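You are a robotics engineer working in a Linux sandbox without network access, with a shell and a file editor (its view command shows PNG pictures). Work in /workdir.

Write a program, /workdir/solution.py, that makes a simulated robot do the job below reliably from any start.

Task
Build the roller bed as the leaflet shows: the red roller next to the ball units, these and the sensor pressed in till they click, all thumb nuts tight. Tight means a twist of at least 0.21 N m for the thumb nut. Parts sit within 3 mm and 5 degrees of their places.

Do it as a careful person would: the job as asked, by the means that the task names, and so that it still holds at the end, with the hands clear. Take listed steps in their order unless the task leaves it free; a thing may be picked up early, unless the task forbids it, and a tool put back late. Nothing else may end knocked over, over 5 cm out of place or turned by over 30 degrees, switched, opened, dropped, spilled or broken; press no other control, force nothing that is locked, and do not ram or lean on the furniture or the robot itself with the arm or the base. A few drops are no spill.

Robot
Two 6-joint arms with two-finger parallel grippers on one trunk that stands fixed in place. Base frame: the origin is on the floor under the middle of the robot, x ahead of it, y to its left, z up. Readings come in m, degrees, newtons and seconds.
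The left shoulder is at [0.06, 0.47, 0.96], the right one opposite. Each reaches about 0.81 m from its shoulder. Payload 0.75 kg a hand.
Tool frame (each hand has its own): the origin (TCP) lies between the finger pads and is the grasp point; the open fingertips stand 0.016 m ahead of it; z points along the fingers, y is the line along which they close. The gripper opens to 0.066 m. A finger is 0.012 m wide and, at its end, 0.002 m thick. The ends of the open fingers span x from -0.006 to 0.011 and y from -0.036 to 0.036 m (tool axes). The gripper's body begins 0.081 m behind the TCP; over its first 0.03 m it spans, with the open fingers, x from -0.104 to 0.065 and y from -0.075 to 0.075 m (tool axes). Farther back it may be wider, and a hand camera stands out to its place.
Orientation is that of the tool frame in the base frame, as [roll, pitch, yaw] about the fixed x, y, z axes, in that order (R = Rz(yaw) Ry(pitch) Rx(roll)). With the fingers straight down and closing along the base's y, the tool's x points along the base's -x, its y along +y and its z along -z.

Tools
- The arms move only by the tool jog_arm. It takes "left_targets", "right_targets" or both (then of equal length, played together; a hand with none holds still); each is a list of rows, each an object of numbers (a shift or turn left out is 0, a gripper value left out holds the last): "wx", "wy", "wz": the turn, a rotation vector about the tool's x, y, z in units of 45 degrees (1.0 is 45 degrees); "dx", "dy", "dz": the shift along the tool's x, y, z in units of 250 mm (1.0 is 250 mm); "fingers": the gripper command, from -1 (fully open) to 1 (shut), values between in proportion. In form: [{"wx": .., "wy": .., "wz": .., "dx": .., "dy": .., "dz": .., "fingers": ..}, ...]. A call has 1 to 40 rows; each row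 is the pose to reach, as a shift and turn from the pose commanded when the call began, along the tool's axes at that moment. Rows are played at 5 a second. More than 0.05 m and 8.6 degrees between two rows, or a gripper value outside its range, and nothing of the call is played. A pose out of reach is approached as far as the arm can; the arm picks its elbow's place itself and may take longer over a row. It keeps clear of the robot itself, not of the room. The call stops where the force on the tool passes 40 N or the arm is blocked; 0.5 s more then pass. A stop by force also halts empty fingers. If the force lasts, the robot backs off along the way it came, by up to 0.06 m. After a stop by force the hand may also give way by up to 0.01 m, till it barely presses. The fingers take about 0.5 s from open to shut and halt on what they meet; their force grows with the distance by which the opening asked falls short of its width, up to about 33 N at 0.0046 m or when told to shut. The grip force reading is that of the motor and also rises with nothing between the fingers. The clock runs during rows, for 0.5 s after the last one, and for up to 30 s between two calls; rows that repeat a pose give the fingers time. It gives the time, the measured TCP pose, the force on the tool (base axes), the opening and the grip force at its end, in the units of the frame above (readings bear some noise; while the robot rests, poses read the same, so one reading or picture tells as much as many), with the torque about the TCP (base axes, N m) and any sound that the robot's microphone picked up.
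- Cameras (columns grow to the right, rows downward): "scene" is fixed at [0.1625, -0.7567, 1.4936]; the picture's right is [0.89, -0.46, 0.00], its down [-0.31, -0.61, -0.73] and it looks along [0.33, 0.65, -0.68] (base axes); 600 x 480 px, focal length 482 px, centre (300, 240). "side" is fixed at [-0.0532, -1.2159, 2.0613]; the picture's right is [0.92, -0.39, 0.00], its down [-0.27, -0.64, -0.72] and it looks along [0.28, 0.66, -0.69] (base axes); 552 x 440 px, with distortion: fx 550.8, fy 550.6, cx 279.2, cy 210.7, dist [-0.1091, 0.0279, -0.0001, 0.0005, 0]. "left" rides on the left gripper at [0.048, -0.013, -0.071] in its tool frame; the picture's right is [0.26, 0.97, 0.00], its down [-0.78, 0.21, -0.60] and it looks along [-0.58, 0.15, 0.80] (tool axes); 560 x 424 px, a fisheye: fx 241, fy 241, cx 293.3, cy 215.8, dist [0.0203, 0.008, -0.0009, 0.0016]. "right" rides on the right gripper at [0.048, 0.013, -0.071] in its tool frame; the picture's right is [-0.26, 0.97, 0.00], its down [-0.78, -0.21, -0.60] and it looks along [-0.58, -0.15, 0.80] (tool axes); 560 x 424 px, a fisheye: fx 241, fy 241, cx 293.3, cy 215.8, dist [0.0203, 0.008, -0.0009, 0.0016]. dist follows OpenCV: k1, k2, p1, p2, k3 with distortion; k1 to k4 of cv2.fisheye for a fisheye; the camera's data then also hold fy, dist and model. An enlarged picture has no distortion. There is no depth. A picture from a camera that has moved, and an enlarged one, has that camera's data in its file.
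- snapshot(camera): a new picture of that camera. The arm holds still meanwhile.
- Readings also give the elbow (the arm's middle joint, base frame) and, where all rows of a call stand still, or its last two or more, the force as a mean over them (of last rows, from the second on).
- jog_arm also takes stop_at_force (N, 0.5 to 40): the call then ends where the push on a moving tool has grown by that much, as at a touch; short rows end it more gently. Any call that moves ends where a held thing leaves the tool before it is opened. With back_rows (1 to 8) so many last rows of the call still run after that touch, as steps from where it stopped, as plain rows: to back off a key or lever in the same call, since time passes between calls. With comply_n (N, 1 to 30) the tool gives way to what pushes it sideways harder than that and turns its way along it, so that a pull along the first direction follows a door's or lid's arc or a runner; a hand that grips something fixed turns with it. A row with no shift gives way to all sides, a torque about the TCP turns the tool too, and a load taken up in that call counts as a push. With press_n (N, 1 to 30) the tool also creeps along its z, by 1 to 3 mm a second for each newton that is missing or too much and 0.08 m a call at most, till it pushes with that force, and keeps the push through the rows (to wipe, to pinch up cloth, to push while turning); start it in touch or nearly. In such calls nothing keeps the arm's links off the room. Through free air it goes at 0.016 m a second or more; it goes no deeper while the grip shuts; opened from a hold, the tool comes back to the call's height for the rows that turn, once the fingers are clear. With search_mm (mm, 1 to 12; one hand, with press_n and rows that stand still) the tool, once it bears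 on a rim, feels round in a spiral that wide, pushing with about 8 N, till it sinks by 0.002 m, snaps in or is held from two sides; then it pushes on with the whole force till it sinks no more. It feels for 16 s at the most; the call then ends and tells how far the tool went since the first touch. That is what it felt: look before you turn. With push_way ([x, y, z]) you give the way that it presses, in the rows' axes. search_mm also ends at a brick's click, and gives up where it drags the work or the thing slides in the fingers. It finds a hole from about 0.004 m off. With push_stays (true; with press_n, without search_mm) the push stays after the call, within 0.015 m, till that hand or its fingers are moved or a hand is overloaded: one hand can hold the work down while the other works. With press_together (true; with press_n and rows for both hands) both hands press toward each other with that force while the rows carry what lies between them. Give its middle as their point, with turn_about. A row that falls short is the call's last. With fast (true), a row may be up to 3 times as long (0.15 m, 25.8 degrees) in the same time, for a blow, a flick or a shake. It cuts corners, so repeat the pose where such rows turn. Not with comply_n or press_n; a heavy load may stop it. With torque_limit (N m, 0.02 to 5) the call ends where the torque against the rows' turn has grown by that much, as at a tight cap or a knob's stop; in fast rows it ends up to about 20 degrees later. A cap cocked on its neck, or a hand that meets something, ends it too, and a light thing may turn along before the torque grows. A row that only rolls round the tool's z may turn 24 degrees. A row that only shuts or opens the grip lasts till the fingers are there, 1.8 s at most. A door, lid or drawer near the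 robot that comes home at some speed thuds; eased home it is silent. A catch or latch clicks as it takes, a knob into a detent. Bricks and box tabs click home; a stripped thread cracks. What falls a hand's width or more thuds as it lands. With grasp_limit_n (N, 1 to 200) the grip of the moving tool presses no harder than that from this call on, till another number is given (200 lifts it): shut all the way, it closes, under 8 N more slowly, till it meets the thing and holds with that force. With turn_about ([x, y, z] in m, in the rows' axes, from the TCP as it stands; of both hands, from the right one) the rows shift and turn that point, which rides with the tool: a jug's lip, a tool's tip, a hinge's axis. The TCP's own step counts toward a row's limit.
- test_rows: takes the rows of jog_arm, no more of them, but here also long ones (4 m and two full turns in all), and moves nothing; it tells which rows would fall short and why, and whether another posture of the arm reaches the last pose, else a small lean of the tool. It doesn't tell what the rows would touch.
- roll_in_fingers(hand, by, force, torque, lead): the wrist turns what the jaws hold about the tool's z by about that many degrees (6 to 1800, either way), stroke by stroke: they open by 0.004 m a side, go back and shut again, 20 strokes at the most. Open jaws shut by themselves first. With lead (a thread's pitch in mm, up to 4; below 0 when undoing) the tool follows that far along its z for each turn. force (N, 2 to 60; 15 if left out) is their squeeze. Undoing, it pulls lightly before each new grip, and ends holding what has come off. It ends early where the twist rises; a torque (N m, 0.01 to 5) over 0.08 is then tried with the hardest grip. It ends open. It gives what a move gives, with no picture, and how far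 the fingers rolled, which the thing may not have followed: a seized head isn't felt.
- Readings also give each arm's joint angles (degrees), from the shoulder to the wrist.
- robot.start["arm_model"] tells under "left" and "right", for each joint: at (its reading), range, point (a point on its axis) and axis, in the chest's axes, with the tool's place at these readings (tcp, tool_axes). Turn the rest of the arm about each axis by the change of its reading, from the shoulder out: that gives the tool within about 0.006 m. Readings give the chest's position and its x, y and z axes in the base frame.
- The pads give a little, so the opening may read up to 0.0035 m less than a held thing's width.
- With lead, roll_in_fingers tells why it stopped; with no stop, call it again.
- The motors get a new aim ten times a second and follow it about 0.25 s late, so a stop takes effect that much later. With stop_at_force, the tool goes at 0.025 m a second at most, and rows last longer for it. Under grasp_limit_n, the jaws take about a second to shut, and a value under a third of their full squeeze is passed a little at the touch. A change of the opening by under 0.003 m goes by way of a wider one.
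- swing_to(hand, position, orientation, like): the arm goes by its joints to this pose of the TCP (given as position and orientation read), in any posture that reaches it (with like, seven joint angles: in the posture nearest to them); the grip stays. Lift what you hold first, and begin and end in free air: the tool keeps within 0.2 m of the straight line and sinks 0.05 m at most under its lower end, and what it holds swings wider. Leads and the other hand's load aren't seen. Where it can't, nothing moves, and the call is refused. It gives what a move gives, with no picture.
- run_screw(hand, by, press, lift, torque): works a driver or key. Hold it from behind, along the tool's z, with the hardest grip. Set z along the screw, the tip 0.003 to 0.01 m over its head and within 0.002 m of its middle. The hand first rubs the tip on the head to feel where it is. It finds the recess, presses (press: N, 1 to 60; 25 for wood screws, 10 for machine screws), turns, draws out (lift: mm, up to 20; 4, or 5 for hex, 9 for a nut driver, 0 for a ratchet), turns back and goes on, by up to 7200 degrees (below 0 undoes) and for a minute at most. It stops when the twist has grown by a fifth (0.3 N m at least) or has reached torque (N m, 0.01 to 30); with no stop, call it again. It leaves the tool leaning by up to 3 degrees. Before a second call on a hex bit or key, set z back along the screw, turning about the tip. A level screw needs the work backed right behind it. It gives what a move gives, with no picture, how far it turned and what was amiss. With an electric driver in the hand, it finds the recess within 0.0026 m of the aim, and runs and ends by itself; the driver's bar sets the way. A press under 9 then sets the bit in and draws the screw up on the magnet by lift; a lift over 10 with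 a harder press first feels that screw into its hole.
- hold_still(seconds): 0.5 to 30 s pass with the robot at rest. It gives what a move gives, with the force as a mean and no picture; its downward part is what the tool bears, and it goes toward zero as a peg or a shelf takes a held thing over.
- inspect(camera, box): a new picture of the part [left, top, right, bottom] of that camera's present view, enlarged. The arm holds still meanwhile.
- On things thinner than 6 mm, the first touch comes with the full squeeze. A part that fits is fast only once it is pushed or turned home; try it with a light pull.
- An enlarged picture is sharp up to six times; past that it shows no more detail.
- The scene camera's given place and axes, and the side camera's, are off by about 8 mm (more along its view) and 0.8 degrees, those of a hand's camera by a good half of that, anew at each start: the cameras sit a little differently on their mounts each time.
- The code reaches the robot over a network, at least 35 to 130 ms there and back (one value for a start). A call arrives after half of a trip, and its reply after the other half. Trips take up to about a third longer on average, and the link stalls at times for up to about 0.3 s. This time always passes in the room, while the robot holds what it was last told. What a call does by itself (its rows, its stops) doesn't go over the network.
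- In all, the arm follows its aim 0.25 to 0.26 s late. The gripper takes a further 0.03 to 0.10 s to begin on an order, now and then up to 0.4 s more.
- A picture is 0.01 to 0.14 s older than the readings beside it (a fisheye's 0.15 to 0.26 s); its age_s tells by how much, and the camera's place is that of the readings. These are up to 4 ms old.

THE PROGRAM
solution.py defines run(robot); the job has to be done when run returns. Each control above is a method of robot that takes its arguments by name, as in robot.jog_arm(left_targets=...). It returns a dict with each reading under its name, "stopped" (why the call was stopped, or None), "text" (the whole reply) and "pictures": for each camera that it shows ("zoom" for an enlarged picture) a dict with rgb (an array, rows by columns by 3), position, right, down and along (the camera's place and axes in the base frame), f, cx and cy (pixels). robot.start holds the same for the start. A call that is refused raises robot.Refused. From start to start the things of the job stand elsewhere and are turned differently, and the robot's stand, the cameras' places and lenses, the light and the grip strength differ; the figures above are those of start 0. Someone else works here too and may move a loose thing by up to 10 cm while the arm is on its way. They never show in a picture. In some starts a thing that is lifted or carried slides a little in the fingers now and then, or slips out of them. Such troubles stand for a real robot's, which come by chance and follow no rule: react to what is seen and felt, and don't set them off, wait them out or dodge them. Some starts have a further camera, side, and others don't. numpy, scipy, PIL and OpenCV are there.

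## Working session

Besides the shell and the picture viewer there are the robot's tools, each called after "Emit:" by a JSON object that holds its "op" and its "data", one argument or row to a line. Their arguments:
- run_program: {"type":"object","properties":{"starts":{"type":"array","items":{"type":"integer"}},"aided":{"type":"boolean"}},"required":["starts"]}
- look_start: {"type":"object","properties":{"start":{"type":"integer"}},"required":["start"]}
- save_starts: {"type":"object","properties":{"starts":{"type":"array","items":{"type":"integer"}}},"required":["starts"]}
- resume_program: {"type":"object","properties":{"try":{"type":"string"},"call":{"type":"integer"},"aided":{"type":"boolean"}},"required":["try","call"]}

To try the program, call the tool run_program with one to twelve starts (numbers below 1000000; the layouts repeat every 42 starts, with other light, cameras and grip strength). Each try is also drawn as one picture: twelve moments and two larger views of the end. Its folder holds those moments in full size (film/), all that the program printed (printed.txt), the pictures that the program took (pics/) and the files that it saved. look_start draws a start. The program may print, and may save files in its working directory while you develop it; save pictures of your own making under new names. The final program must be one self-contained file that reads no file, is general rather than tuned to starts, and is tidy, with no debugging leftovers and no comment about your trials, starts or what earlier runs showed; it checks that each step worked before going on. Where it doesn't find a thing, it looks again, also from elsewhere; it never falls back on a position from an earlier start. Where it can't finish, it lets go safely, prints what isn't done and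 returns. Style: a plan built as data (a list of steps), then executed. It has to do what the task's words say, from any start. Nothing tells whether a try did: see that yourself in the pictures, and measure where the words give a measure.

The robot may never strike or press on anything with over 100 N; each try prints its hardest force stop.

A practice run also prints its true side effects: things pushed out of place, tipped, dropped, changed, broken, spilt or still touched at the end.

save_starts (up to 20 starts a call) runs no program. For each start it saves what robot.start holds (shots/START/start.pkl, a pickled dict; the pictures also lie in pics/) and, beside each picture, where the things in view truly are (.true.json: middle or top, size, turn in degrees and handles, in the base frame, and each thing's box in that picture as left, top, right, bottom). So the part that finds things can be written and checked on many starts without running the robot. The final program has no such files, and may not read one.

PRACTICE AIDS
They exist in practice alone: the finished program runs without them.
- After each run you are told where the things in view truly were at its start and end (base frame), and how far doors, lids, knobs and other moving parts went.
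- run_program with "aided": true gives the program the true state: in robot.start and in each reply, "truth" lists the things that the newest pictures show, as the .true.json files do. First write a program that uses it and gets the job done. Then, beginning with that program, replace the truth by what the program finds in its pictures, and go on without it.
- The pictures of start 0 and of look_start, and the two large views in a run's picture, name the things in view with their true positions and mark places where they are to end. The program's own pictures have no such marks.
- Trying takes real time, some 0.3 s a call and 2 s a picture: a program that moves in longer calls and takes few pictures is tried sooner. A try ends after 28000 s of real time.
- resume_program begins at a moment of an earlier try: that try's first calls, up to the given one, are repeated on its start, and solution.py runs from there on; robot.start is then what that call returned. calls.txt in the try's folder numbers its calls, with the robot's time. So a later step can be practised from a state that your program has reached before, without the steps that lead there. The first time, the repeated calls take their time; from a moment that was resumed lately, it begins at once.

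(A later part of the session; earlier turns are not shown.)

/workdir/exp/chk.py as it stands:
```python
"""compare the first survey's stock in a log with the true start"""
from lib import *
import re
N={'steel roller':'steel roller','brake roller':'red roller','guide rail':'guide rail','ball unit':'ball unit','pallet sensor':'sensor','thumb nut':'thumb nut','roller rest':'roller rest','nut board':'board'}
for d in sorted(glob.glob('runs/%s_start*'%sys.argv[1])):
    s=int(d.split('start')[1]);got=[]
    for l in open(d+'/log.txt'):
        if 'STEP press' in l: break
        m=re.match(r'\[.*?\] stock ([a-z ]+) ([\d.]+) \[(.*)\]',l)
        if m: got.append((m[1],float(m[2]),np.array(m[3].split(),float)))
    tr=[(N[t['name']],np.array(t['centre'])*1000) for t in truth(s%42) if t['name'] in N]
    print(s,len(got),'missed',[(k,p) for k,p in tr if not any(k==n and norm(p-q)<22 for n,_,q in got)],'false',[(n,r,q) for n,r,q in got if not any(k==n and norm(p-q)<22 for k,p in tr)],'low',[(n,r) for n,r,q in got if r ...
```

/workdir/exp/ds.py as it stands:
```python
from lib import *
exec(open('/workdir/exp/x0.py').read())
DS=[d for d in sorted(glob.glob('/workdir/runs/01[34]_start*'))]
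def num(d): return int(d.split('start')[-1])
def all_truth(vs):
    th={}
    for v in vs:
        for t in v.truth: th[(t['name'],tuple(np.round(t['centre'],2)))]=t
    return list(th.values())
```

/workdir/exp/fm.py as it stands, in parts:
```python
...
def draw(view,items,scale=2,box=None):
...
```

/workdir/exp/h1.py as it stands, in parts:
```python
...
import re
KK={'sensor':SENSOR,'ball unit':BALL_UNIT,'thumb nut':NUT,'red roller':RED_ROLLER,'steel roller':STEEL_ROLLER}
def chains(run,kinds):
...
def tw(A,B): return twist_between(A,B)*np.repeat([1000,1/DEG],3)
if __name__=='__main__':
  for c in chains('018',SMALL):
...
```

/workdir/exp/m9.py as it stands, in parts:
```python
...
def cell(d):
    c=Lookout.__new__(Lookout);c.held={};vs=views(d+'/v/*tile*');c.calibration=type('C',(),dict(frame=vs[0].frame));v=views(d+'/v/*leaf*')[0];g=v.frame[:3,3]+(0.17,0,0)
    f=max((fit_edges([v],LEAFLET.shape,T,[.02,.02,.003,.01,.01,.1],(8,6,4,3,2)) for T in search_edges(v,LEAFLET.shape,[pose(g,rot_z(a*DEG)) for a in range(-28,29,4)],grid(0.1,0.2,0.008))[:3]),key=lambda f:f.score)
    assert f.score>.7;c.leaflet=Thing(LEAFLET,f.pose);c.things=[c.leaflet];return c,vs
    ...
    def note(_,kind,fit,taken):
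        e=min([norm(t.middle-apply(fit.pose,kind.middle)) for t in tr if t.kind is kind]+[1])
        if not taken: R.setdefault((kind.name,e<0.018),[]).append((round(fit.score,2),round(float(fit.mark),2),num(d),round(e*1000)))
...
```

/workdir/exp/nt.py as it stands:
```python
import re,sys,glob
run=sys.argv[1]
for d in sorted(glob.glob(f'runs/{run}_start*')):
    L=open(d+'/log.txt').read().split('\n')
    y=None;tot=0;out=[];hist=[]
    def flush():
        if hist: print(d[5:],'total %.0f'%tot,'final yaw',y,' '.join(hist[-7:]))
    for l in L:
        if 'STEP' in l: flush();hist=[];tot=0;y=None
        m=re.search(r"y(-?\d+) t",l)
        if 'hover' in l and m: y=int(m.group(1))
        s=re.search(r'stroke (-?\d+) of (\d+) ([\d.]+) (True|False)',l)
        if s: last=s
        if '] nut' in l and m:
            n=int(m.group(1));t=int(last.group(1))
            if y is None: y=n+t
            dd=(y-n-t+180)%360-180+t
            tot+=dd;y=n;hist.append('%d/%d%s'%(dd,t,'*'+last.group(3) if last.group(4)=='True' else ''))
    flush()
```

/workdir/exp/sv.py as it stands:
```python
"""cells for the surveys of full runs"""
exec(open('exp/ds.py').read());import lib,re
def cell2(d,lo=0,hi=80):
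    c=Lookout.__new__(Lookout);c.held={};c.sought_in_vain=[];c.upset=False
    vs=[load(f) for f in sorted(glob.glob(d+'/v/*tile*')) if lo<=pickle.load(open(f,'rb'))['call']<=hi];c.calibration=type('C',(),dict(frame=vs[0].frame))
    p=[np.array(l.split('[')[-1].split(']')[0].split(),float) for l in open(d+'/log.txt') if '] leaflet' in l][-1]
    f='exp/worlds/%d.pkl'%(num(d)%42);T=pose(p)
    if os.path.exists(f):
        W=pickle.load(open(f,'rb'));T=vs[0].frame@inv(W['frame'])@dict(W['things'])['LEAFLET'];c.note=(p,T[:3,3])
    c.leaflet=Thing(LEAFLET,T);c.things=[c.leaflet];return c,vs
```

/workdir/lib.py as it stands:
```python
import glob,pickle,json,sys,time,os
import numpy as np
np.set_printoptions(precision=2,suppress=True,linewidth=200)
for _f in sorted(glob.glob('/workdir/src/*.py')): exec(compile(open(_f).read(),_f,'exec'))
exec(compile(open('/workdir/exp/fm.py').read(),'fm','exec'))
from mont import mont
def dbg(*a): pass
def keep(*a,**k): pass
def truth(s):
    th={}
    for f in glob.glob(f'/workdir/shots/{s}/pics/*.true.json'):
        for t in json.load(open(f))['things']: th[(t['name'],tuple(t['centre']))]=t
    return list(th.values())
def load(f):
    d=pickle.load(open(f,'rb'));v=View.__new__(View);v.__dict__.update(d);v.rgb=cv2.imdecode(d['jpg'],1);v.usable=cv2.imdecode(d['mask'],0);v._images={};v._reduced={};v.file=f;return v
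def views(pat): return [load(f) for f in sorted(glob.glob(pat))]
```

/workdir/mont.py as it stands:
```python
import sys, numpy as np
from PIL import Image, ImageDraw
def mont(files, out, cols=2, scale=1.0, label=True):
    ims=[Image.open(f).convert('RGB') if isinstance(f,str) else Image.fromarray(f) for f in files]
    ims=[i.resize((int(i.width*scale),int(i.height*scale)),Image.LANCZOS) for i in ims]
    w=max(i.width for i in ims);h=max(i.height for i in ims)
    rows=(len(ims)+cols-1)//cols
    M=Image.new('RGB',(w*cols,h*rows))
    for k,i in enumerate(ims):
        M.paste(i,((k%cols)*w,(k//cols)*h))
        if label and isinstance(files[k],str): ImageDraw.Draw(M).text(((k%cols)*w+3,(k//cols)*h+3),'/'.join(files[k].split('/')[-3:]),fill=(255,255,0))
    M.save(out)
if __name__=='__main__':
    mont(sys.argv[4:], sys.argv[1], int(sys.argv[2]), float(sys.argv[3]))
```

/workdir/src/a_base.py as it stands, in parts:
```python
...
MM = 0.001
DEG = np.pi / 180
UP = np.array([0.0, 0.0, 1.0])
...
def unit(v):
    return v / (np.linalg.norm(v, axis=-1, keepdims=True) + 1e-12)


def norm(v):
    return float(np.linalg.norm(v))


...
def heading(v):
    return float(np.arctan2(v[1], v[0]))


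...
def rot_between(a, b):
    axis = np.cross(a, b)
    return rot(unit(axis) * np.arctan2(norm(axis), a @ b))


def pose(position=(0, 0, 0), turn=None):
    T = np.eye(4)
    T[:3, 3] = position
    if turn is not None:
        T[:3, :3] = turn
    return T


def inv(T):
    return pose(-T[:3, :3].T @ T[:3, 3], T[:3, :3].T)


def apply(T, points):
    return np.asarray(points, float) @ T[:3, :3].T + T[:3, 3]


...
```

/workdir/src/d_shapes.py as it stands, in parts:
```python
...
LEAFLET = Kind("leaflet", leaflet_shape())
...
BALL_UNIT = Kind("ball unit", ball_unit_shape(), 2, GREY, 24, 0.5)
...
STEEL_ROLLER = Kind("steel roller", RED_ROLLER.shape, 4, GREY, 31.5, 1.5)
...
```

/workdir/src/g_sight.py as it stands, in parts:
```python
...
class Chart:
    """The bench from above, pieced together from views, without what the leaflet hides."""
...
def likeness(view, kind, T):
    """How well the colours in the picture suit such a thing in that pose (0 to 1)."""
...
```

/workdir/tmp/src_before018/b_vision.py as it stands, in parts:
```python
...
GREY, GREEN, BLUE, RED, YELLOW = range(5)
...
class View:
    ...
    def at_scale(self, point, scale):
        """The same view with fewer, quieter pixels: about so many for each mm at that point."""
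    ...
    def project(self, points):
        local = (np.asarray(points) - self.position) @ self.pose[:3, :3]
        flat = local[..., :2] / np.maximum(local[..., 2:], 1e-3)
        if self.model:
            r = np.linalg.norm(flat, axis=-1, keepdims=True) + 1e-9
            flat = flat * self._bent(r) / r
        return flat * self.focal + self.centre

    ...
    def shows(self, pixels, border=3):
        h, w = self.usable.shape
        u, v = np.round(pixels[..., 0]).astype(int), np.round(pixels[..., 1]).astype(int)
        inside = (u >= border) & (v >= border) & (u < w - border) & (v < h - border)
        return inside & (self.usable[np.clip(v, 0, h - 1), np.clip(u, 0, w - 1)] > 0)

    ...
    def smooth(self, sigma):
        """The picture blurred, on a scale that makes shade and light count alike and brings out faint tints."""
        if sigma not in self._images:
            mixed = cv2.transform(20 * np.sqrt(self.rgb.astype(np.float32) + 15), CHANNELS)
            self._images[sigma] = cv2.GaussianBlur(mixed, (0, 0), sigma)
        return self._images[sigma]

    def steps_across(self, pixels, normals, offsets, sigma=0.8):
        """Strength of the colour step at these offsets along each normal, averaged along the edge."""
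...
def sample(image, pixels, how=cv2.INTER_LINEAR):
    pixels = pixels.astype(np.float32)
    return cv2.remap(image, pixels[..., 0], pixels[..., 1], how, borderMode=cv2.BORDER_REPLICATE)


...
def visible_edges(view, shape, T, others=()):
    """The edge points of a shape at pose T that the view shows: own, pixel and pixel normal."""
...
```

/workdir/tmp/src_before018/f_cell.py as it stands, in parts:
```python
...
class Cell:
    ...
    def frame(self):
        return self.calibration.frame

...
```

View /workdir/tmp/a.png

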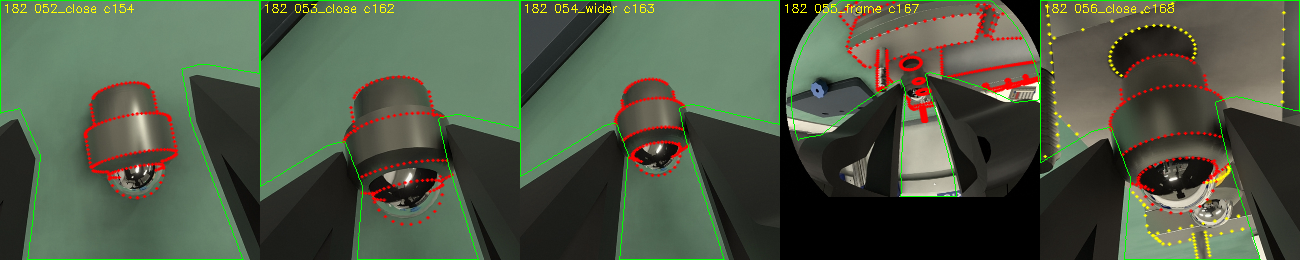

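```bash
cd /workdir && cat > exp/c2.py <<'EOF'
from lib import *
D=pickle.load(open('tmp/c1_0.pkl','rb'))+pickle.load(open('tmp/c1_1.pkl','rb'))
D.sort(key=lambda d:d['file']);cur=None;Ws={}
def marks(view,shape,T,others,reach=1):
    own,pixels,normals=visible_edges(view,shape,T,others)
    if not len(own): return own,np.zeros(0)
    across = view.steps_across(pixels, normals, np.arange(-reach - 1, reach + 2))
    peaks = across[:, 1:-1] * (across[:, 1:-1] >= np.maximum(across[:, 2:], across[:, :-2]))
    along = view.steps_across(pixels, normals[:, ::-1] * [1, -1], np.zeros(1))[:, 0]
    return own,np.clip((peaks.max(1) - 1.5 * along - 3) / 9, 0, 1)
for d in D:
    if cur is None or cur.file!=d['file']: cur=load(d['file'])
    K=globals()[d['kind']];T=d['T'];m=apply(T,K.middle);v=cur.at_scale(m,3.5)
    if d['run'] not in Ws: Ws[d['run']]=pickle.load(open('tmp/worlds_bak/%d.pkl'%(d['run']%42),'rb'))
    W=Ws[d['run']];others=[(globals()[k].shape,P) for k,P in W['things']+[('FRAME',W['frame'])] if k not in('LEAFLET',d['kind']) and norm(P[:3,3]-m)<0.3]
    own,mk=marks(v,K.shape,T,others);d['own'],d['mk']=own,mk;d['col']=likeness(v,K,T)
    eye=apply(inv(T),v.position)
    if K is STEEL_ROLLER:
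        a=heading(eye)+np.linspace(-65,65,11)*DEG;z=np.linspace(-55,55,56)
        P=np.stack([16*np.cos(a)[:,None]+0*z,16*np.sin(a)[:,None]+0*z,z+0*a[:,None]],-1)*MM
    else:
        u=np.linspace(-6.5,6.5,14);R=rot_between(UP,unit(eye));P=(np.stack([u[:,None]+0*u,u+0*u[:,None],0*u+0*u[:,None]],-1)@R.T+(0,0,23.5))*MM
    px=v.project(apply(T,P));d['patch']=sample(v.smooth(0.8),px);d['ok']=v.shows(px)
    h=int(K.radius*1.3*v.focal[0]/norm(m-v.position));c=v.project(m).astype(int);d['crop']=(c,h)
pickle.dump(D,open('tmp/c2.pkl','wb'))
EOF
time ./py exp/c2.py 2>&1 | tail -3
cat > exp/c3.py <<'EOF'
from lib import *
D=pickle.load(open('tmp/c2.pkl','rb'))
def report(kind,f,name,show=0):
    R=[d for d in D if d['kind']==kind and len(d['mk'])>40]
    for d in R: d['s']=f(d)
    P={};N={}
    for d in R:
        big=kind=='STEEL_ROLLER'
        if d['e']<0.009 and d['ang']<(8 if big else 25): k=(d['run'],d['which'],d['file']);P[k]=max(P.get(k,d),d,key=lambda x:x['s'])
        elif d['e']>(0.07 if big else 0.025) or big and d['ang']>15: k=(d['run'],d['guess'],d['file']);N[k]=max(N.get(k,d),d,key=lambda x:x['s'])
    B={}
    for k,d in P.items(): B[k[:2]]=max(B.get(k[:2],d),d,key=lambda x:x['s'])
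    p=sorted(B.values(),key=lambda d:d['s']);n=sorted(N.values(),key=lambda d:-d['s']);pa=np.sort([d['s'] for d in P.values()])
    print('%-12s'%name,'true(%d)'%len(p),np.array([d['s'] for d in p[:5]]),'med %.2f, per view 5/15%% %.2f %.2f'%(np.median([d['s'] for d in p]),*np.percentile(pa,[5,15])),'false(%d)'%len(n),np.array([d['s'] for d in n[:7]]))
    if show:
        ims=[]
        for d in p[:show]+n[:2*show]:
            v=load(d['file']);K=globals()[kind];v=v.at_scale(apply(d['T'],K.middle),3.5);(c,h)=d['crop'];s=100/h
            im=draw(v,[(K.shape,d['T'])],s);im=np.pad(im,((100,100),(100,100),(0,0)));c=(c*s).astype(int);im=np.ascontiguousarray(im[max(c[1],0):max(c[1],0)+200,max(c[0],0):max(c[0],0)+200]);cv2.putText(im,'%d %.2f'%(d['run'],d['s']),(2,12),0,.4,(255,255,0));ims.append(cv2.resize(im,(200,200)))
        mont(ims,'tmp/a.png',show)
def groups(d):
    own,mk=d['own']/MM,d['mk'];r=np.hypot(own[:,0],own[:,1]);z=own[:,2]
    g=[(abs(z)<58.5),(z>58.5)&(r>10),(z<-58.5)&(r>10),(z>61)&(r<10),(z<-61)&(r<10)]
    return [mk[x].mean() if x.sum()>3 else np.nan for x in g]
def rough(d):
    p=d['patch'];ok=d['ok'][:,2:]&d['ok'][:,:-2]
    return np.linalg.norm(p[:,2:]-p[:,:-2],axis=2)[ok] if ok.any() else np.array([99.])
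def shade(d):
    p=np.median(d['patch'][...,0],1);return p
if __name__=='__main__':
    K='STEEL_ROLLER';base=lambda d:d['mk'].mean()*d['col']
    report(K,base,'base')
    report(K,lambda d:np.nanmean(groups(d)[3:]+[0.3]),'axles')
    report(K,lambda d:np.exp(np.nanmean(np.log(np.array(groups(d))+.05))),'geo')
    report(K,lambda d:-np.mean(rough(d)),'rough mean')
    report(K,lambda d:-np.percentile(rough(d),95),'rough 95')
    report(K,lambda d:shade(d).std(),'shade')
    report(K,lambda d:np.median(np.abs(np.diff(shade(d)))),'shade med')
    report(K,lambda d:np.median(np.abs(np.diff(shade(d))))/np.mean(rough(d)),'ratio',6)
EOF
./py exp/c3.py
```

```text
    run=sys.argv[1]
        ~~~~~~~~^^^
IndexError: list index out of range
real	0m0.183s
user	0m0.254s
sys	0m0.028s
Traceback (most recent call last):
  File "/workdir/exp/c3.py", line 1, in <module>
    from lib import *
  File "/workdir/lib.py", line 4, in <module>
    for _f in sorted(glob.glob('/workdir/src/*.py')): exec(compile(open(_f).read(),_f,'exec'))
                                                      ~~~~^^^^^^^^^^^^^^^^^^^^^^^^^^^^^^^^^^^^
  File "/workdir/src/a_base.py", line 10, in <module>
    from scipy.spatial.transform import Rotation
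  File "scipy/spatial/_ckdtree.pyx", line 11, in init scipy.spatial._ckdtree
  File "/workdir/exp/nt.py", line 2, in <module>
    run=sys.argv[1]
        ~~~~~~~~^^^
IndexError: list index out of range
```

View /workdir/tmp/a.png

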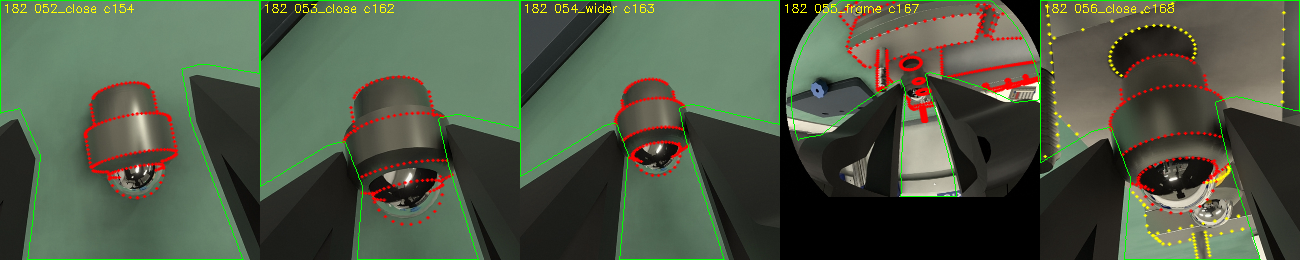

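```bash
cd /workdir && mv exp/nt.py exp/nutturns.py && rm -rf exp/__pycache__; time ./py exp/c2.py 2>&1 | tail -3; ./py exp/c3.py 2>&1 | tail -12
```

```text
base         true(55) [0.6  0.6  0.6  0.61 0.61] med 0.72, per view 5/15% 0.55 0.59 false(158) [0.9  0.89 0.88 0.88 0.86 0.84 0.83]
axles        true(55) [0.3  0.32 0.34 0.36 0.37] med 0.49, per view 5/15% 0.28 0.35 false(158) [0.77 0.65 0.6  0.6  0.59 0.57 0.57]
geo          true(55) [0.54 0.55 0.57 0.58 0.58] med 0.70, per view 5/15% 0.49 0.58 false(158) [0.98 0.94 0.94 0.94 0.9  0.89 0.86]
rough mean   true(55) [-9.83 -9.05 -8.68 -8.6  -8.15] med -6.95, per view 5/15% -8.93 -8.08 false(158) [-4.41 -5.48 -5.97 -5.99 -7.09 -7.39 -7.65]
rough 95     true(55) [-27.32 -26.48 -26.06 -25.87 -25.83] med -19.58, per view 5/15% -27.47 -25.15 false(158) [ -9.61 -13.69 -14.91 -15.27 -21.16 -31.77 -35.65]
shade        true(55) [42.22 42.91 47.89 48.23 49.91] med 70.86, per view 5/15% 42.02 48.51 false(158) [123.93 120.09 118.67 116.8  115.02 112.76 109.49]
shade med    true(55) [20.33 20.73 21.6  23.95 23.96] med 32.02, per view 5/15% 19.16 22.74 false(158) [33.   31.53 30.98 30.49 30.08 26.19 24.73]
ratio        true(55) [2.71 2.81 3.12 3.34 3.37] med 4.24, per view 5/15% 2.77 3.13 false(158) [5.56 5.19 5.02 4.83 1.68 1.65 1.61]
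real	0m41.879s
user	0m41.348s
sys	0m0.844s
```

View /workdir/tmp/a.png

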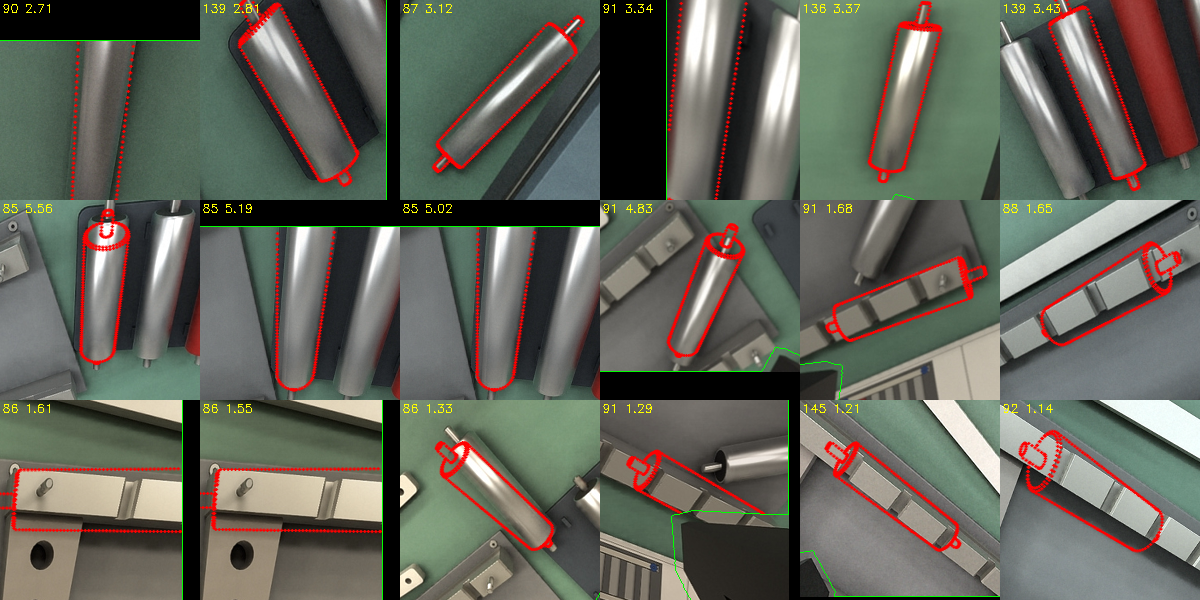

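```bash
cd /workdir && cat > exp/c4.py <<'EOF'
__name__='x';exec(open('exp/c3.py').read())
K='BALL_UNIT';base=lambda d:d['mk'].mean()*d['col']
def tex(d):
    p=d['patch'][...,0];u=np.linspace(-1,1,14);m=np.hypot(u[:,None],u)<1
    gx,gy=np.gradient(p);S=np.array([[(gx*gx)[m].mean(),(gx*gy)[m].mean()],[(gx*gy)[m].mean(),(gy*gy)[m].mean()]])
    return np.sqrt(np.linalg.eigvalsh(S)[0]),p[m].std(),np.median(np.hypot(gx,gy)[m])
report(K,base,'base',8)
for i in range(3): report(K,lambda d:tex(d)[i],'tex%d'%i)
report(K,lambda d:base(d)*min(1,tex(d)[2]/20),'both')
report(K,lambda d:base(d)*min(1,tex(d)[0]/20),'both0')
EOF
./py exp/c4.py
```

```text
base         true(23) [0.46 0.66 0.81 0.82 0.83] med 0.88, per view 5/15% 0.64 0.76 false(187) [0.87 0.86 0.86 0.82 0.82 0.82 0.79]
tex0         true(23) [ 6.89 11.39 15.64 16.49 16.5 ] med 22.58, per view 5/15% 10.32 13.16 false(187) [33.89 31.99 30.43 30.08 27.99 27.34 27.13]
tex1         true(23) [25.16 27.22 38.04 40.05 41.62] med 50.16, per view 5/15% 27.10 36.25 false(187) [129.5  128.43 124.32 112.89 105.67  97.94  95.61]
tex2         true(23) [11.95 16.59 25.39 25.7  27.36] med 32.93, per view 5/15% 16.09 22.37 false(187) [42.29 33.74 32.97 31.38 30.44 27.53 26.57]
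both         true(23) [0.46 0.51 0.53 0.8  0.81] med 0.88, per view 5/15% 0.46 0.70 false(187) [0.58 0.54 0.51 0.49 0.46 0.45 0.45]
both0        true(23) [0.23 0.36 0.39 0.6  0.66] med 0.85, per view 5/15% 0.36 0.43 false(187) [0.5  0.47 0.45 0.44 0.42 0.4  0.4 ]
```

View /workdir/tmp/a.png

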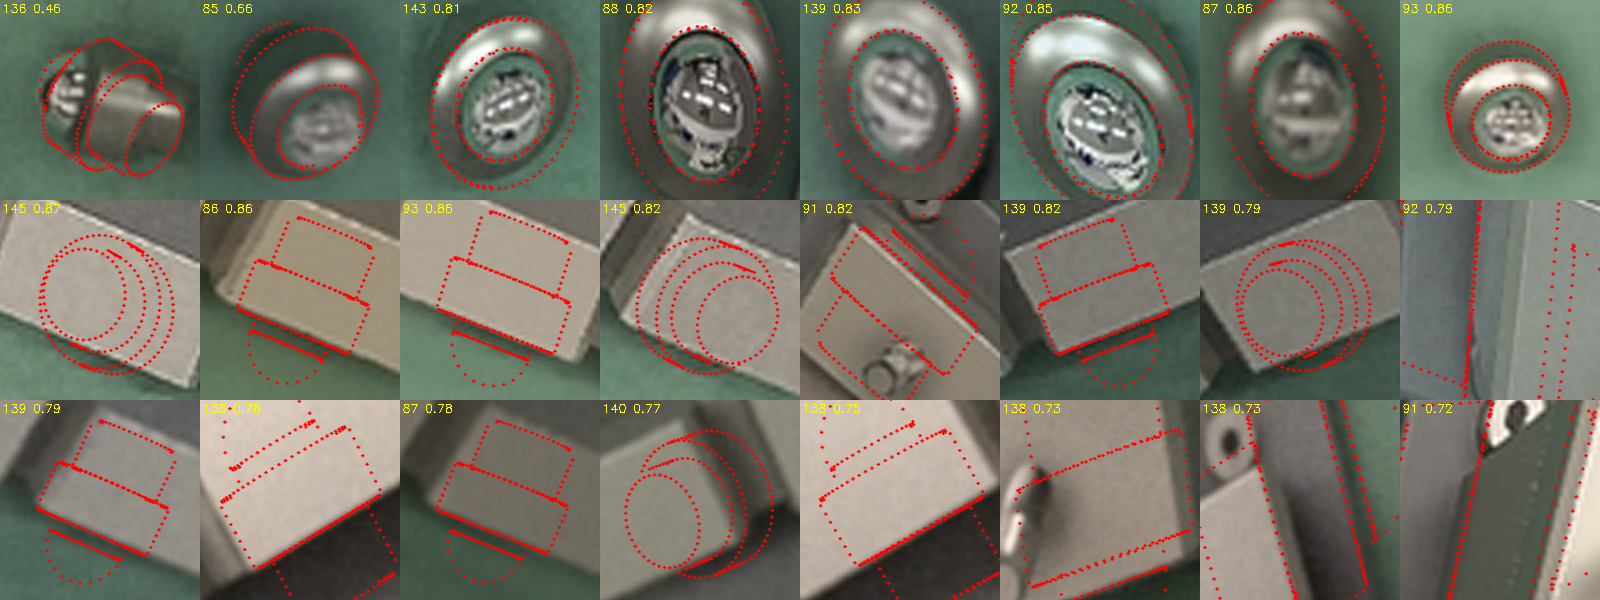

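```bash
cd /workdir && cat > exp/c5.py <<'EOF'
__name__='x';exec(open('exp/c3.py').read())
cur=None
D=[d for d in D if d['kind']=='BALL_UNIT' and len(d['mk'])>40 and d['mk'].mean()>0.25]
for d in D:
    if cur is None or cur.file!=d['file']: cur=load(d['file'])
    K=BALL_UNIT;T=d['T'];m=apply(T,K.middle);v=cur.at_scale(m,1.5)
    u=np.linspace(-12,12,17);R=rot_between(UP,unit(v.position-m));P=m+(np.stack([u[:,None]+0*u,u+0*u[:,None],0*u+0*u[:,None]],-1)@R.T)*MM
    p=sample(v.smooth(0.8),v.project(P));gx,gy=np.gradient(p,axis=(0,1));k=np.hypot(u[:,None],u)<11
    d['g']=np.sqrt((gx**2+gy**2).sum(2))[k]
    b=lambda a:cv2.blur(a.sum(2),(3,3));xx,xy,yy=b(gx*gx),b(gx*gy),b(gy*gy);d['l']=np.sqrt(np.maximum((xx+yy)/2-np.hypot((xx-yy)/2,xy),0))[k]
K='BALL_UNIT';base=lambda d:d['mk'].mean()*d['col']
for q in (15,30,50): 
    report(K,lambda d:np.percentile(d['g'],q),'g%d'%q);report(K,lambda d:np.percentile(d['l'],q),'l%d'%q)
pickle.dump(D,open('tmp/c5.pkl','wb'))
report(K,lambda d:base(d)*min(1,np.percentile(d['l'],30)/6),'both',8)
EOF
./py exp/c5.py
```

```text
g15          true(23) [ 8.53  9.63 12.71 12.79 13.21] med 18.00, per view 5/15% 8.64 12.26 false(179) [11.9  11.39 10.58 10.41  9.25  8.94  7.65]
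l15          true(23) [4.26 4.34 5.79 6.22 6.66] med 8.17, per view 5/15% 3.85 5.09 false(179) [4.06 3.09 2.92 2.75 2.72 2.69 2.58]
g30          true(23) [14.61 16.43 18.02 24.03 24.38] med 27.37, per view 5/15% 14.92 18.07 false(179) [21.96 20.43 17.17 16.23 16.18 16.17 15.55]
l30          true(23) [6.75 7.14 7.4  9.48 9.99] med 11.17, per view 5/15% 6.21 7.16 false(179) [5.26 4.24 3.82 3.74 3.61 3.56 3.5 ]
g50          true(23) [19.57 27.29 29.99 32.85 33.63] med 38.97, per view 5/15% 24.64 29.84 false(179) [37.47 35.68 33.78 32.23 30.98 30.03 29.71]
l50          true(23) [ 9.07  9.3  10.44 12.59 13.22] med 14.46, per view 5/15% 8.64 10.33 false(179) [7.8  6.7  6.69 6.6  6.59 6.29 5.83]
both         true(23) [0.42 0.66 0.67 0.81 0.82] med 0.88, per view 5/15% 0.63 0.76 false(179) [0.42 0.29 0.29 0.27 0.27 0.26 0.25]
```

View /workdir/tmp/a.png

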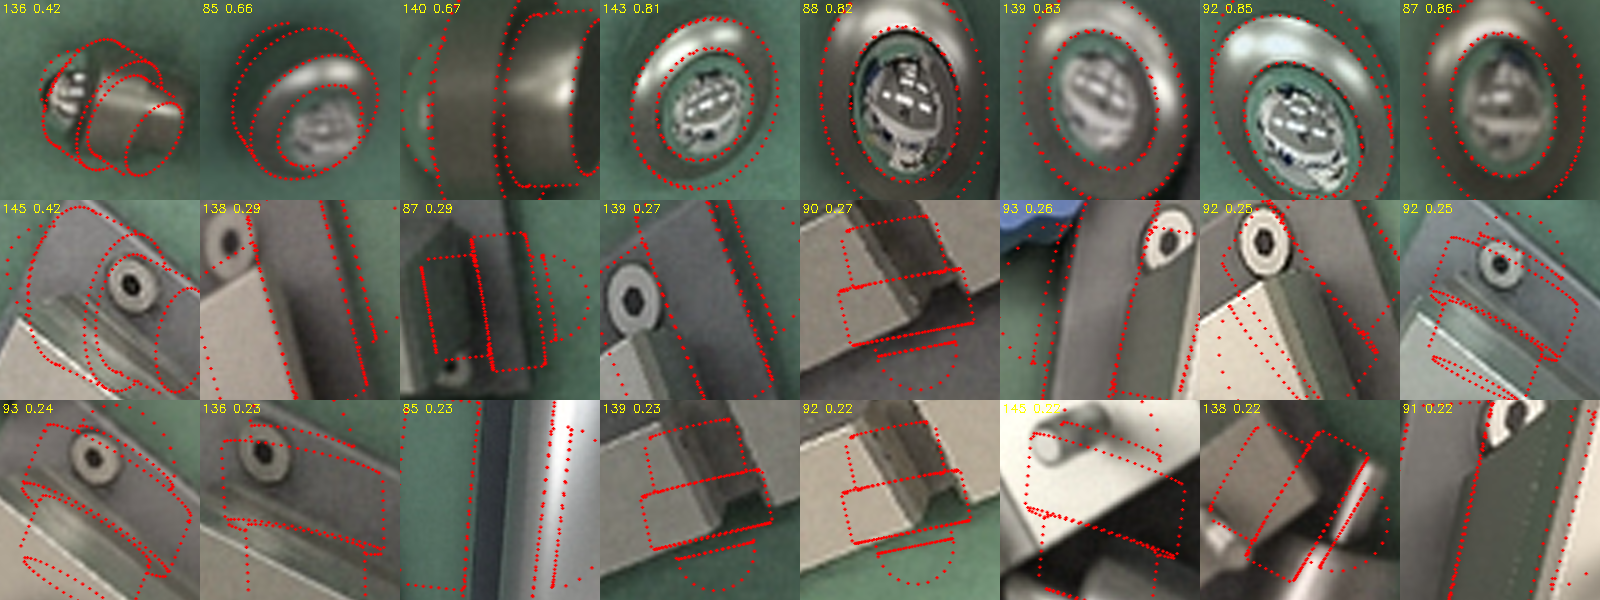

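```bash
cd /workdir && cat > exp/c6.py <<'EOF'
exec(open('exp/sv.py').read());__name__='x';exec(open('exp/m9.py').read())
from scipy import ndimage
def layer(ch,vs):
    out=np.zeros(ch.seen.shape,np.float32);best=np.zeros(out.shape)
    for view in vs:
        pixels, sights = view.project(ch.points), unit(view.position - ch.points)
        steep = view.shows(pixels) * sights[..., 2]
        better, best = steep > np.maximum(best, 0.55), np.maximum(best, steep)
        gx,gy=np.gradient(sample(view.smooth(1.2),pixels),axis=(0,1));b=lambda a:cv2.blur(a.sum(2),(3,3));xx,xy,yy=b(gx*gx),b(gx*gy),b(gy*gy)
        out[better]=np.sqrt(np.maximum((xx+yy)/2-np.hypot((xx-yy)/2,xy),0))[better]
    return out
R=[]
for d in DS:
    c,vs=cell(d);W=pickle.load(open('tmp/worlds_bak/%d.pkl'%(num(d)%42),'rb'))
    ch=Chart(vs,c.frame,c.leaflet);R.append((num(d),ch.__dict__,layer(ch,vs),[apply(T,BALL_UNIT.middle) for k,T in W['things'] if k=='BALL_UNIT']))
for s,lo,hi in((170,0,80),(170,142,181),(170,317,356),(175,0,80),(177,0,80),(180,118,120),(178,0,80),(182,0,80)):
    d='runs/018_start%d'%s;c,vs=cell2(d,lo,hi);ch=Chart(vs,c.frame,c.leaflet)
    W=pickle.load(open('tmp/worlds_bak/%d.pkl'%(s%42),'rb'));tr=[apply(c.frame@inv(W['frame'])@T,BALL_UNIT.middle) for k,T in W['things'] if k=='BALL_UNIT']
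    if lo==142: tr=[apply(c.frame,(.137,.033,.04))]
    if lo==317: tr=[apply(c.frame,(.14,.036,.04))]
    if lo==118: tr=[np.array([.584,-.235,.756])]
    R.append(((s,lo),ch.__dict__,layer(ch,vs),tr))
pickle.dump(R,open('tmp/c6.pkl','wb'))
EOF
./py exp/c6.py; cat > exp/c7.py <<'EOF'
from lib import *
from scipy import ndimage
R=pickle.load(open('tmp/c6.pkl','rb'));u=np.arange(-5,6);disc=np.hypot(u[:,None],u)<5.6
ims=[]
for n,ch,l,tr in R:
    line=[]
    for f in (lambda:ndimage.percentile_filter(l,30,footprint=disc),lambda:10*cv2.filter2D(np.clip(l/10,0,1)*(ch['tints']<=GREEN),-1,disc/disc.sum()),lambda:1/cv2.filter2D(1/(l*(ch['tints']<=GREEN)+1),-1,disc/disc.sum())):
        m=f().astype(np.float32);pk=np.argwhere(ch['seen']&(m>=cv2.dilate(m,np.ones((11,11))))&(m>1));pk=sorted(map(tuple,pk),key=lambda a:-m[a])
        e=np.array([[norm(np.cross(ch['points'][a]-t,ch['sights'][a])) for t in tr] for a in pk[:60]])
        line.append(' '.join('%.1f(%.0f)'%(m[pk[e[:,j].argmin()]],e[:,j].min()*1000) for j in range(len(tr)))+' / '+' '.join('%.1f'%m[pk[i]] for i in np.flatnonzero(e.min(1)>0.02)[:2]))
    print(n,' | '.join('%-28s'%x for x in line))
    if n in((170,142),(170,317),(178,0)): ims.append(np.vstack([cv2.cvtColor(np.uint8(np.clip(a,0,255)).T[::-1,::-1].copy(),cv2.COLOR_GRAY2RGB) for a in (ch['light']*110,m*20)]))
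mont(ims,'tmp/a.png',3)
EOF
./py exp/c7.py
```

```text
85 14.4(2) 8.1(3) / 14.7 14.1   | 10.0(2) 8.7(3) / 9.7 9.7     | 19.0(2) 10.7(3) / 17.9 15.6 
86 14.4(3) 13.0(4) / 20.4 16.7  | 9.9(4) 9.7(4) / 9.0 8.8      | 17.0(4) 15.5(4) / 11.5 11.1 
87 13.0(4) 13.8(2) / 14.0 12.0  | 9.7(3) 9.6(2) / 9.6 9.1      | 15.5(3) 15.5(2) / 14.6 12.1 
88 17.1(3) 14.6(2) / 15.8 15.8  | 9.9(3) 9.9(2) / 9.4 9.2      | 19.3(3) 17.9(2) / 14.8 13.9 
90 19.3(1) 18.1(2) / 19.9 13.5  | 9.9(2) 9.9(2) / 9.6 9.2      | 21.3(2) 21.3(2) / 16.8 13.3 
91 12.5(4) 14.4(3) / 16.5 16.5  | 9.5(4) 9.9(5) / 9.1 9.1      | 13.9(4) 17.4(5) / 13.2 12.8 
92 15.4(2) 15.2(1) / 12.9 12.7  | 9.9(1) 9.7(1) / 9.3 9.2      | 19.1(1) 16.7(2) / 13.7 13.7 
93 12.1(3) 15.0(2) / 20.1 17.5  | 9.8(3) 9.9(2) / 9.5 9.2      | 15.0(3) 17.0(2) / 15.3 13.1 
136 15.3(1) 11.0(6) / 18.4 11.6  | 9.9(1) 9.3(6) / 9.5 9.4      | 18.3(1) 13.4(6) / 13.8 12.9 
138 19.9(4) 13.2(3) / 15.1 15.1  | 9.9(4) 9.7(1) / 9.2 9.0      | 20.3(4) 15.8(1) / 12.9 12.2 
139 13.1(2) 11.4(3) / 19.7 19.7  | 9.8(2) 9.6(3) / 9.3 9.2      | 16.5(2) 15.0(3) / 14.2 13.9 
140 12.8(1) 10.2(1) / 14.7 10.6  | 9.6(1) 9.3(1) / 9.2 9.0      | 15.2(1) 12.9(1) / 13.5 12.6 
143 12.2(5) 11.9(4) / 19.1 17.1  | 9.7(5) 9.6(4) / 9.1 9.0      | 14.9(5) 14.5(4) / 12.8 12.3 
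145 15.8(2) 14.0(3) / 20.2 16.6  | 10.0(2) 9.8(5) / 9.6 9.6     | 18.7(2) 17.5(5) / 17.7 16.0 
(170, 0) 10.9(4) 9.9(3) / 19.8 17.8   | 9.2(4) 9.3(3) / 8.9 8.9      | 13.5(4) 12.8(3) / 12.6 11.5 
(170, 142) 7.8(3) / 18.3 11.5           | 8.4(3) / 9.3 8.9             | 10.3(2) / 13.1 12.9         
(170, 317) 8.1(3) / 18.0 18.0           | 8.4(3) / 9.2 9.0             | 10.9(1) / 12.9 12.6         
(175, 0) 16.3(4) 13.1(4) / 19.8 12.7  | 9.9(4) 9.7(4) / 9.6 9.2      | 19.2(4) 15.6(4) / 15.4 13.0 
(177, 0) 11.6(3) 11.6(6) / 16.9 16.9  | 9.6(3) 9.7(7) / 9.0 8.6      | 14.5(3) 14.6(7) / 11.5 11.3 
(180, 118) 8.7(0) / 15.2 11.9           | 9.0(2) / 9.7 8.8             | 12.2(2) / 14.5 10.8         
(178, 0) 15.8(2) 10.1(2) / 21.4 11.3  | 9.9(1) 9.2(4) / 9.1 8.9      | 17.8(1) 12.5(3) / 12.6 11.9 
(182, 0) 15.7(1) 12.3(4) / 19.4 13.9  | 9.9(1) 9.8(3) / 9.5 9.4      | 18.8(1) 15.3(3) / 16.7 16.4 
```

View /workdir/tmp/a.png

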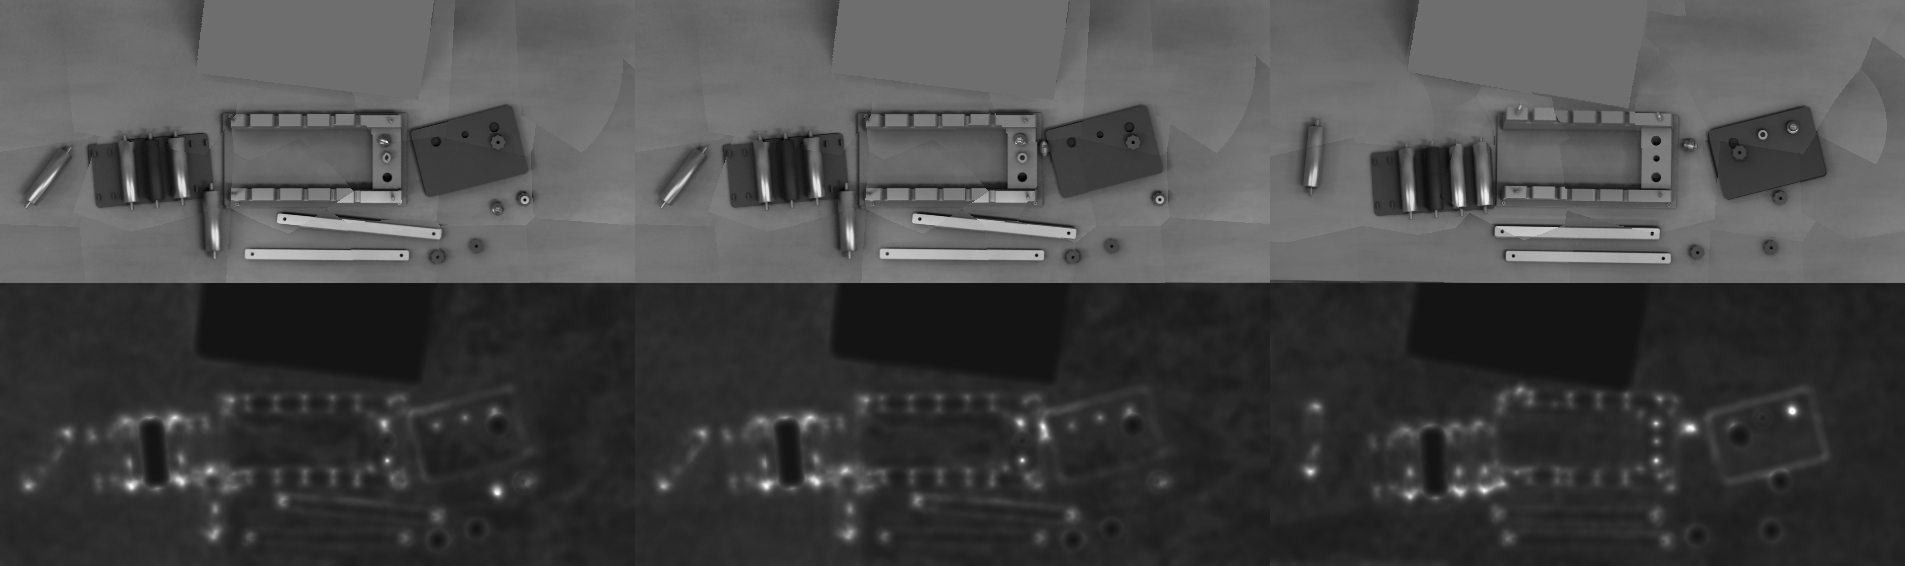

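```bash
cd /workdir && grep -h "\] leaflet" runs/018*/log.txt; ./py exp/chk.py 018; cat > exp/l1.py <<'EOF'
exec(open('exp/sv.py').read())
ims=[]
for s in (175,177):
    d='runs/018_start%d'%s;c,vs=cell2(d);print(c.note)
    p=apply(c.leaflet.pose,(0,0,0))
    for y in (-.2,0,.2):
        q=apply(c.leaflet.pose,(0,y,0));v=min(vs,key=lambda v:norm(v.project(q)-np.array(v.rgb.shape[1::-1])/2))
        ims.append(draw(v,[(LEAFLET.shape,c.leaflet.pose),(LEAFLET.shape,pose(c.note[0],c.leaflet.pose[:3,:3]))][:1],450/v.rgb.shape[1]))
mont(ims,'tmp/a.png',3)
EOF
./py exp/l1.py; ls runs/018_start175/pics | head -30 | tr '\n' ' '
```

```text
[42 88 7] leaflet 0.935251772403717 139 [0.77 0.06 0.74]
[42 100 8] leaflet 0.8972602486610413 146 [ 0.63 -0.11  0.74]
[42 89 7] leaflet 0.8633310794830322 143 [ 0.61 -0.05  0.74]
[42 95 7] leaflet 0.811039388179779 156 [0.58 0.09 0.74]
[42 95 7] leaflet 0.7879723310470581 159 [0.68 0.01 0.74]
[42 94 6] leaflet 0.8609457612037659 141 [0.73 0.05 0.74]
[42 95 6] leaflet 0.8413792848587036 145 [ 0.65 -0.03  0.74]
[42 91 7] leaflet 0.9216048121452332 144 [0.78 0.1  0.74]
169 16 missed [] false [('roller rest', 1.31, array([597.34, 289.68, 745.5 ]))] low []
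170 16 missed [] false [] low []
171 16 missed [] false [('roller rest', 1.38, array([458.36, 443.98, 745.5 ]))] low [('sensor', 0.88)]
175 16 missed [('steel roller', array([460., 259., 761.])), ('ball unit', array([ 410., -428.,  760.]))] false [('steel roller', 1.1, array([583.61, -51.36, 763.09])), ('ball unit', 1.12, array([414.26, 267.45, 763.67]))] low []
177 16 missed [('ball unit', array([ 635., -276.,  755.]))] false [('ball unit', 1.0, array([ 678.93, -184.04,  754.04]))] low [('steel roller', 0.86)]
178 16 missed [] false [('board', 1.38, array([ 585.26, -445.46,  748.  ]))] low [('ball unit', 0.88)]
180 15 missed [('steel roller', array([470., 143., 762.]))] false [('roller rest', 1.34, array([459.49, 384.07, 745.5 ]))] low []
182 16 missed [] false [] low []
(array([0.58, 0.09, 0.74]), array([0.57, 0.11, 0.74]))
(array([0.68, 0.01, 0.74]), array([0.68, 0.01, 0.74]))
000_left.json 000_left.png 000_right.json 000_right.png 000_scene.json 000_scene.png 000_side.json 000_side.png 005_left.json 005_left.png 006_right.json 006_right.png 008_right.json 008_right.png 011_right.json 011_right.png 013_right.json 013_right.png 016_right.json 016_right.png 019_right.json 019_right.png 022_right.json 022_right.png 024_right.json 024_right.png 027_right.json 027_right.png 029_right.json 029_right.png 
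```

View /workdir/tmp/a.png

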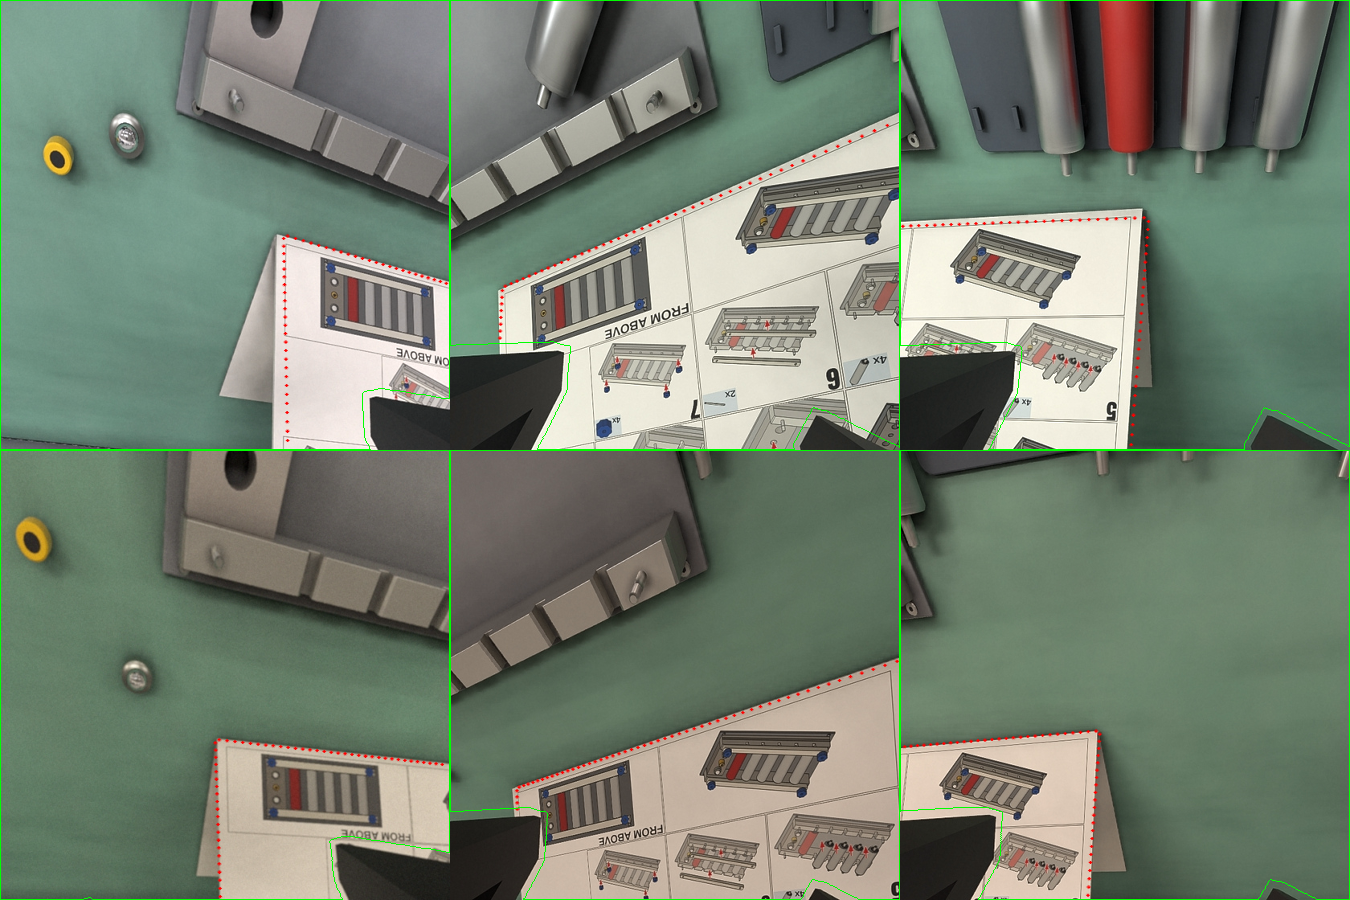

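```bash
cd /workdir && cat exp/map.py | head -30; cat exp/pl.py; ./py exp/map.py 1 10 14 6 2>&1 | tail -3; ls -t tmp/*.png | head -2
```

```text
from lib import *
ims=[]
for l in sys.argv[1:]:
    W=pickle.load(open('exp/worlds/%s.pkl'%l,'rb'));im=np.full((300,600,3),255,np.uint8)
    px=lambda P:np.int32(np.c_[300-P[:,1]*450,370-P[:,0]*450]*8)
    for k,T in [('FRAME',W['frame']),('DECK',np.eye(4))]+sorted(W['things'],key=lambda t:t[0] not in('BOARD','REST')):
        K=globals()[k];col={BLUE:(0,0,255),RED:(255,0,0),YELLOW:(200,160,0)}.get(K.colour,(0,0,0) if K.width else (170,170,170))
        for s in K.solids: cv2.polylines(im,[cv2.convexHull(px(apply(T,s)))],True,col,1,shift=3)
    cv2.putText(im,l,(5,20),0,0.6,(0,0,0));ims.append(im)
    print(l,W['frame'][:2,3]*1000,[(np.round((inv(W['frame'])@T)[:2,3]*1000),round(wrap(heading((inv(W['frame'])@T)[:,0]),np.pi)/DEG)) for k,T in W['things'] if k=='RAIL'])
mont(ims,'tmp/a.png',2)
import sys,mock,numpy as np,pickle
np.set_printoptions(precision=1,suppress=True,linewidth=220)
def setup(s):
    ns=mock.space(s);r=mock.make(ns,s);f=ns['Fitter'](ns['Spy'](r));f.calibration.begin(ns['MOCK_FRAME']);f.things=[ns['Thing'](ns['BACKDROP'],ns['pose'](f.frame[:3,3])),ns['Thing'](ns['DECK'],np.eye(4))];f.survey();globals().update(ns);return f
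def who(f,T,thing,gap=3.5):
    p,b=hand_points(round(thing.kind.width*1000+2*gap));out=[]
    for TT in (T,backed(T,0.02)):
        P=apply(TT,p)
        for t in f.standing([thing]):
            d=t.distance(P)-b;out.append((round(d.min()*1000,1),t.kind.name,tuple(int(v) for v in p[d.argmin()]*1000)))
        d=P[:,2]-BENCH-b;out.append((round(d.min()*1000,1),'bench',tuple(int(v) for v in p[d.argmin()]*1000)))
    return min(out)
10 [574.28 -86.1 ] [(array([ -18., -147.]), 0), (array([  10., -195.]), 0)]
14 [578.15  24.04] [(array([  60., -192.]), -2), (array([  -6., -112.]), -3)]
6 [575.03  21.71] [(array([  -7., -138.]), -2), (array([ 203., -190.]), 2)]
tmp/a.png
tmp/b.png
```

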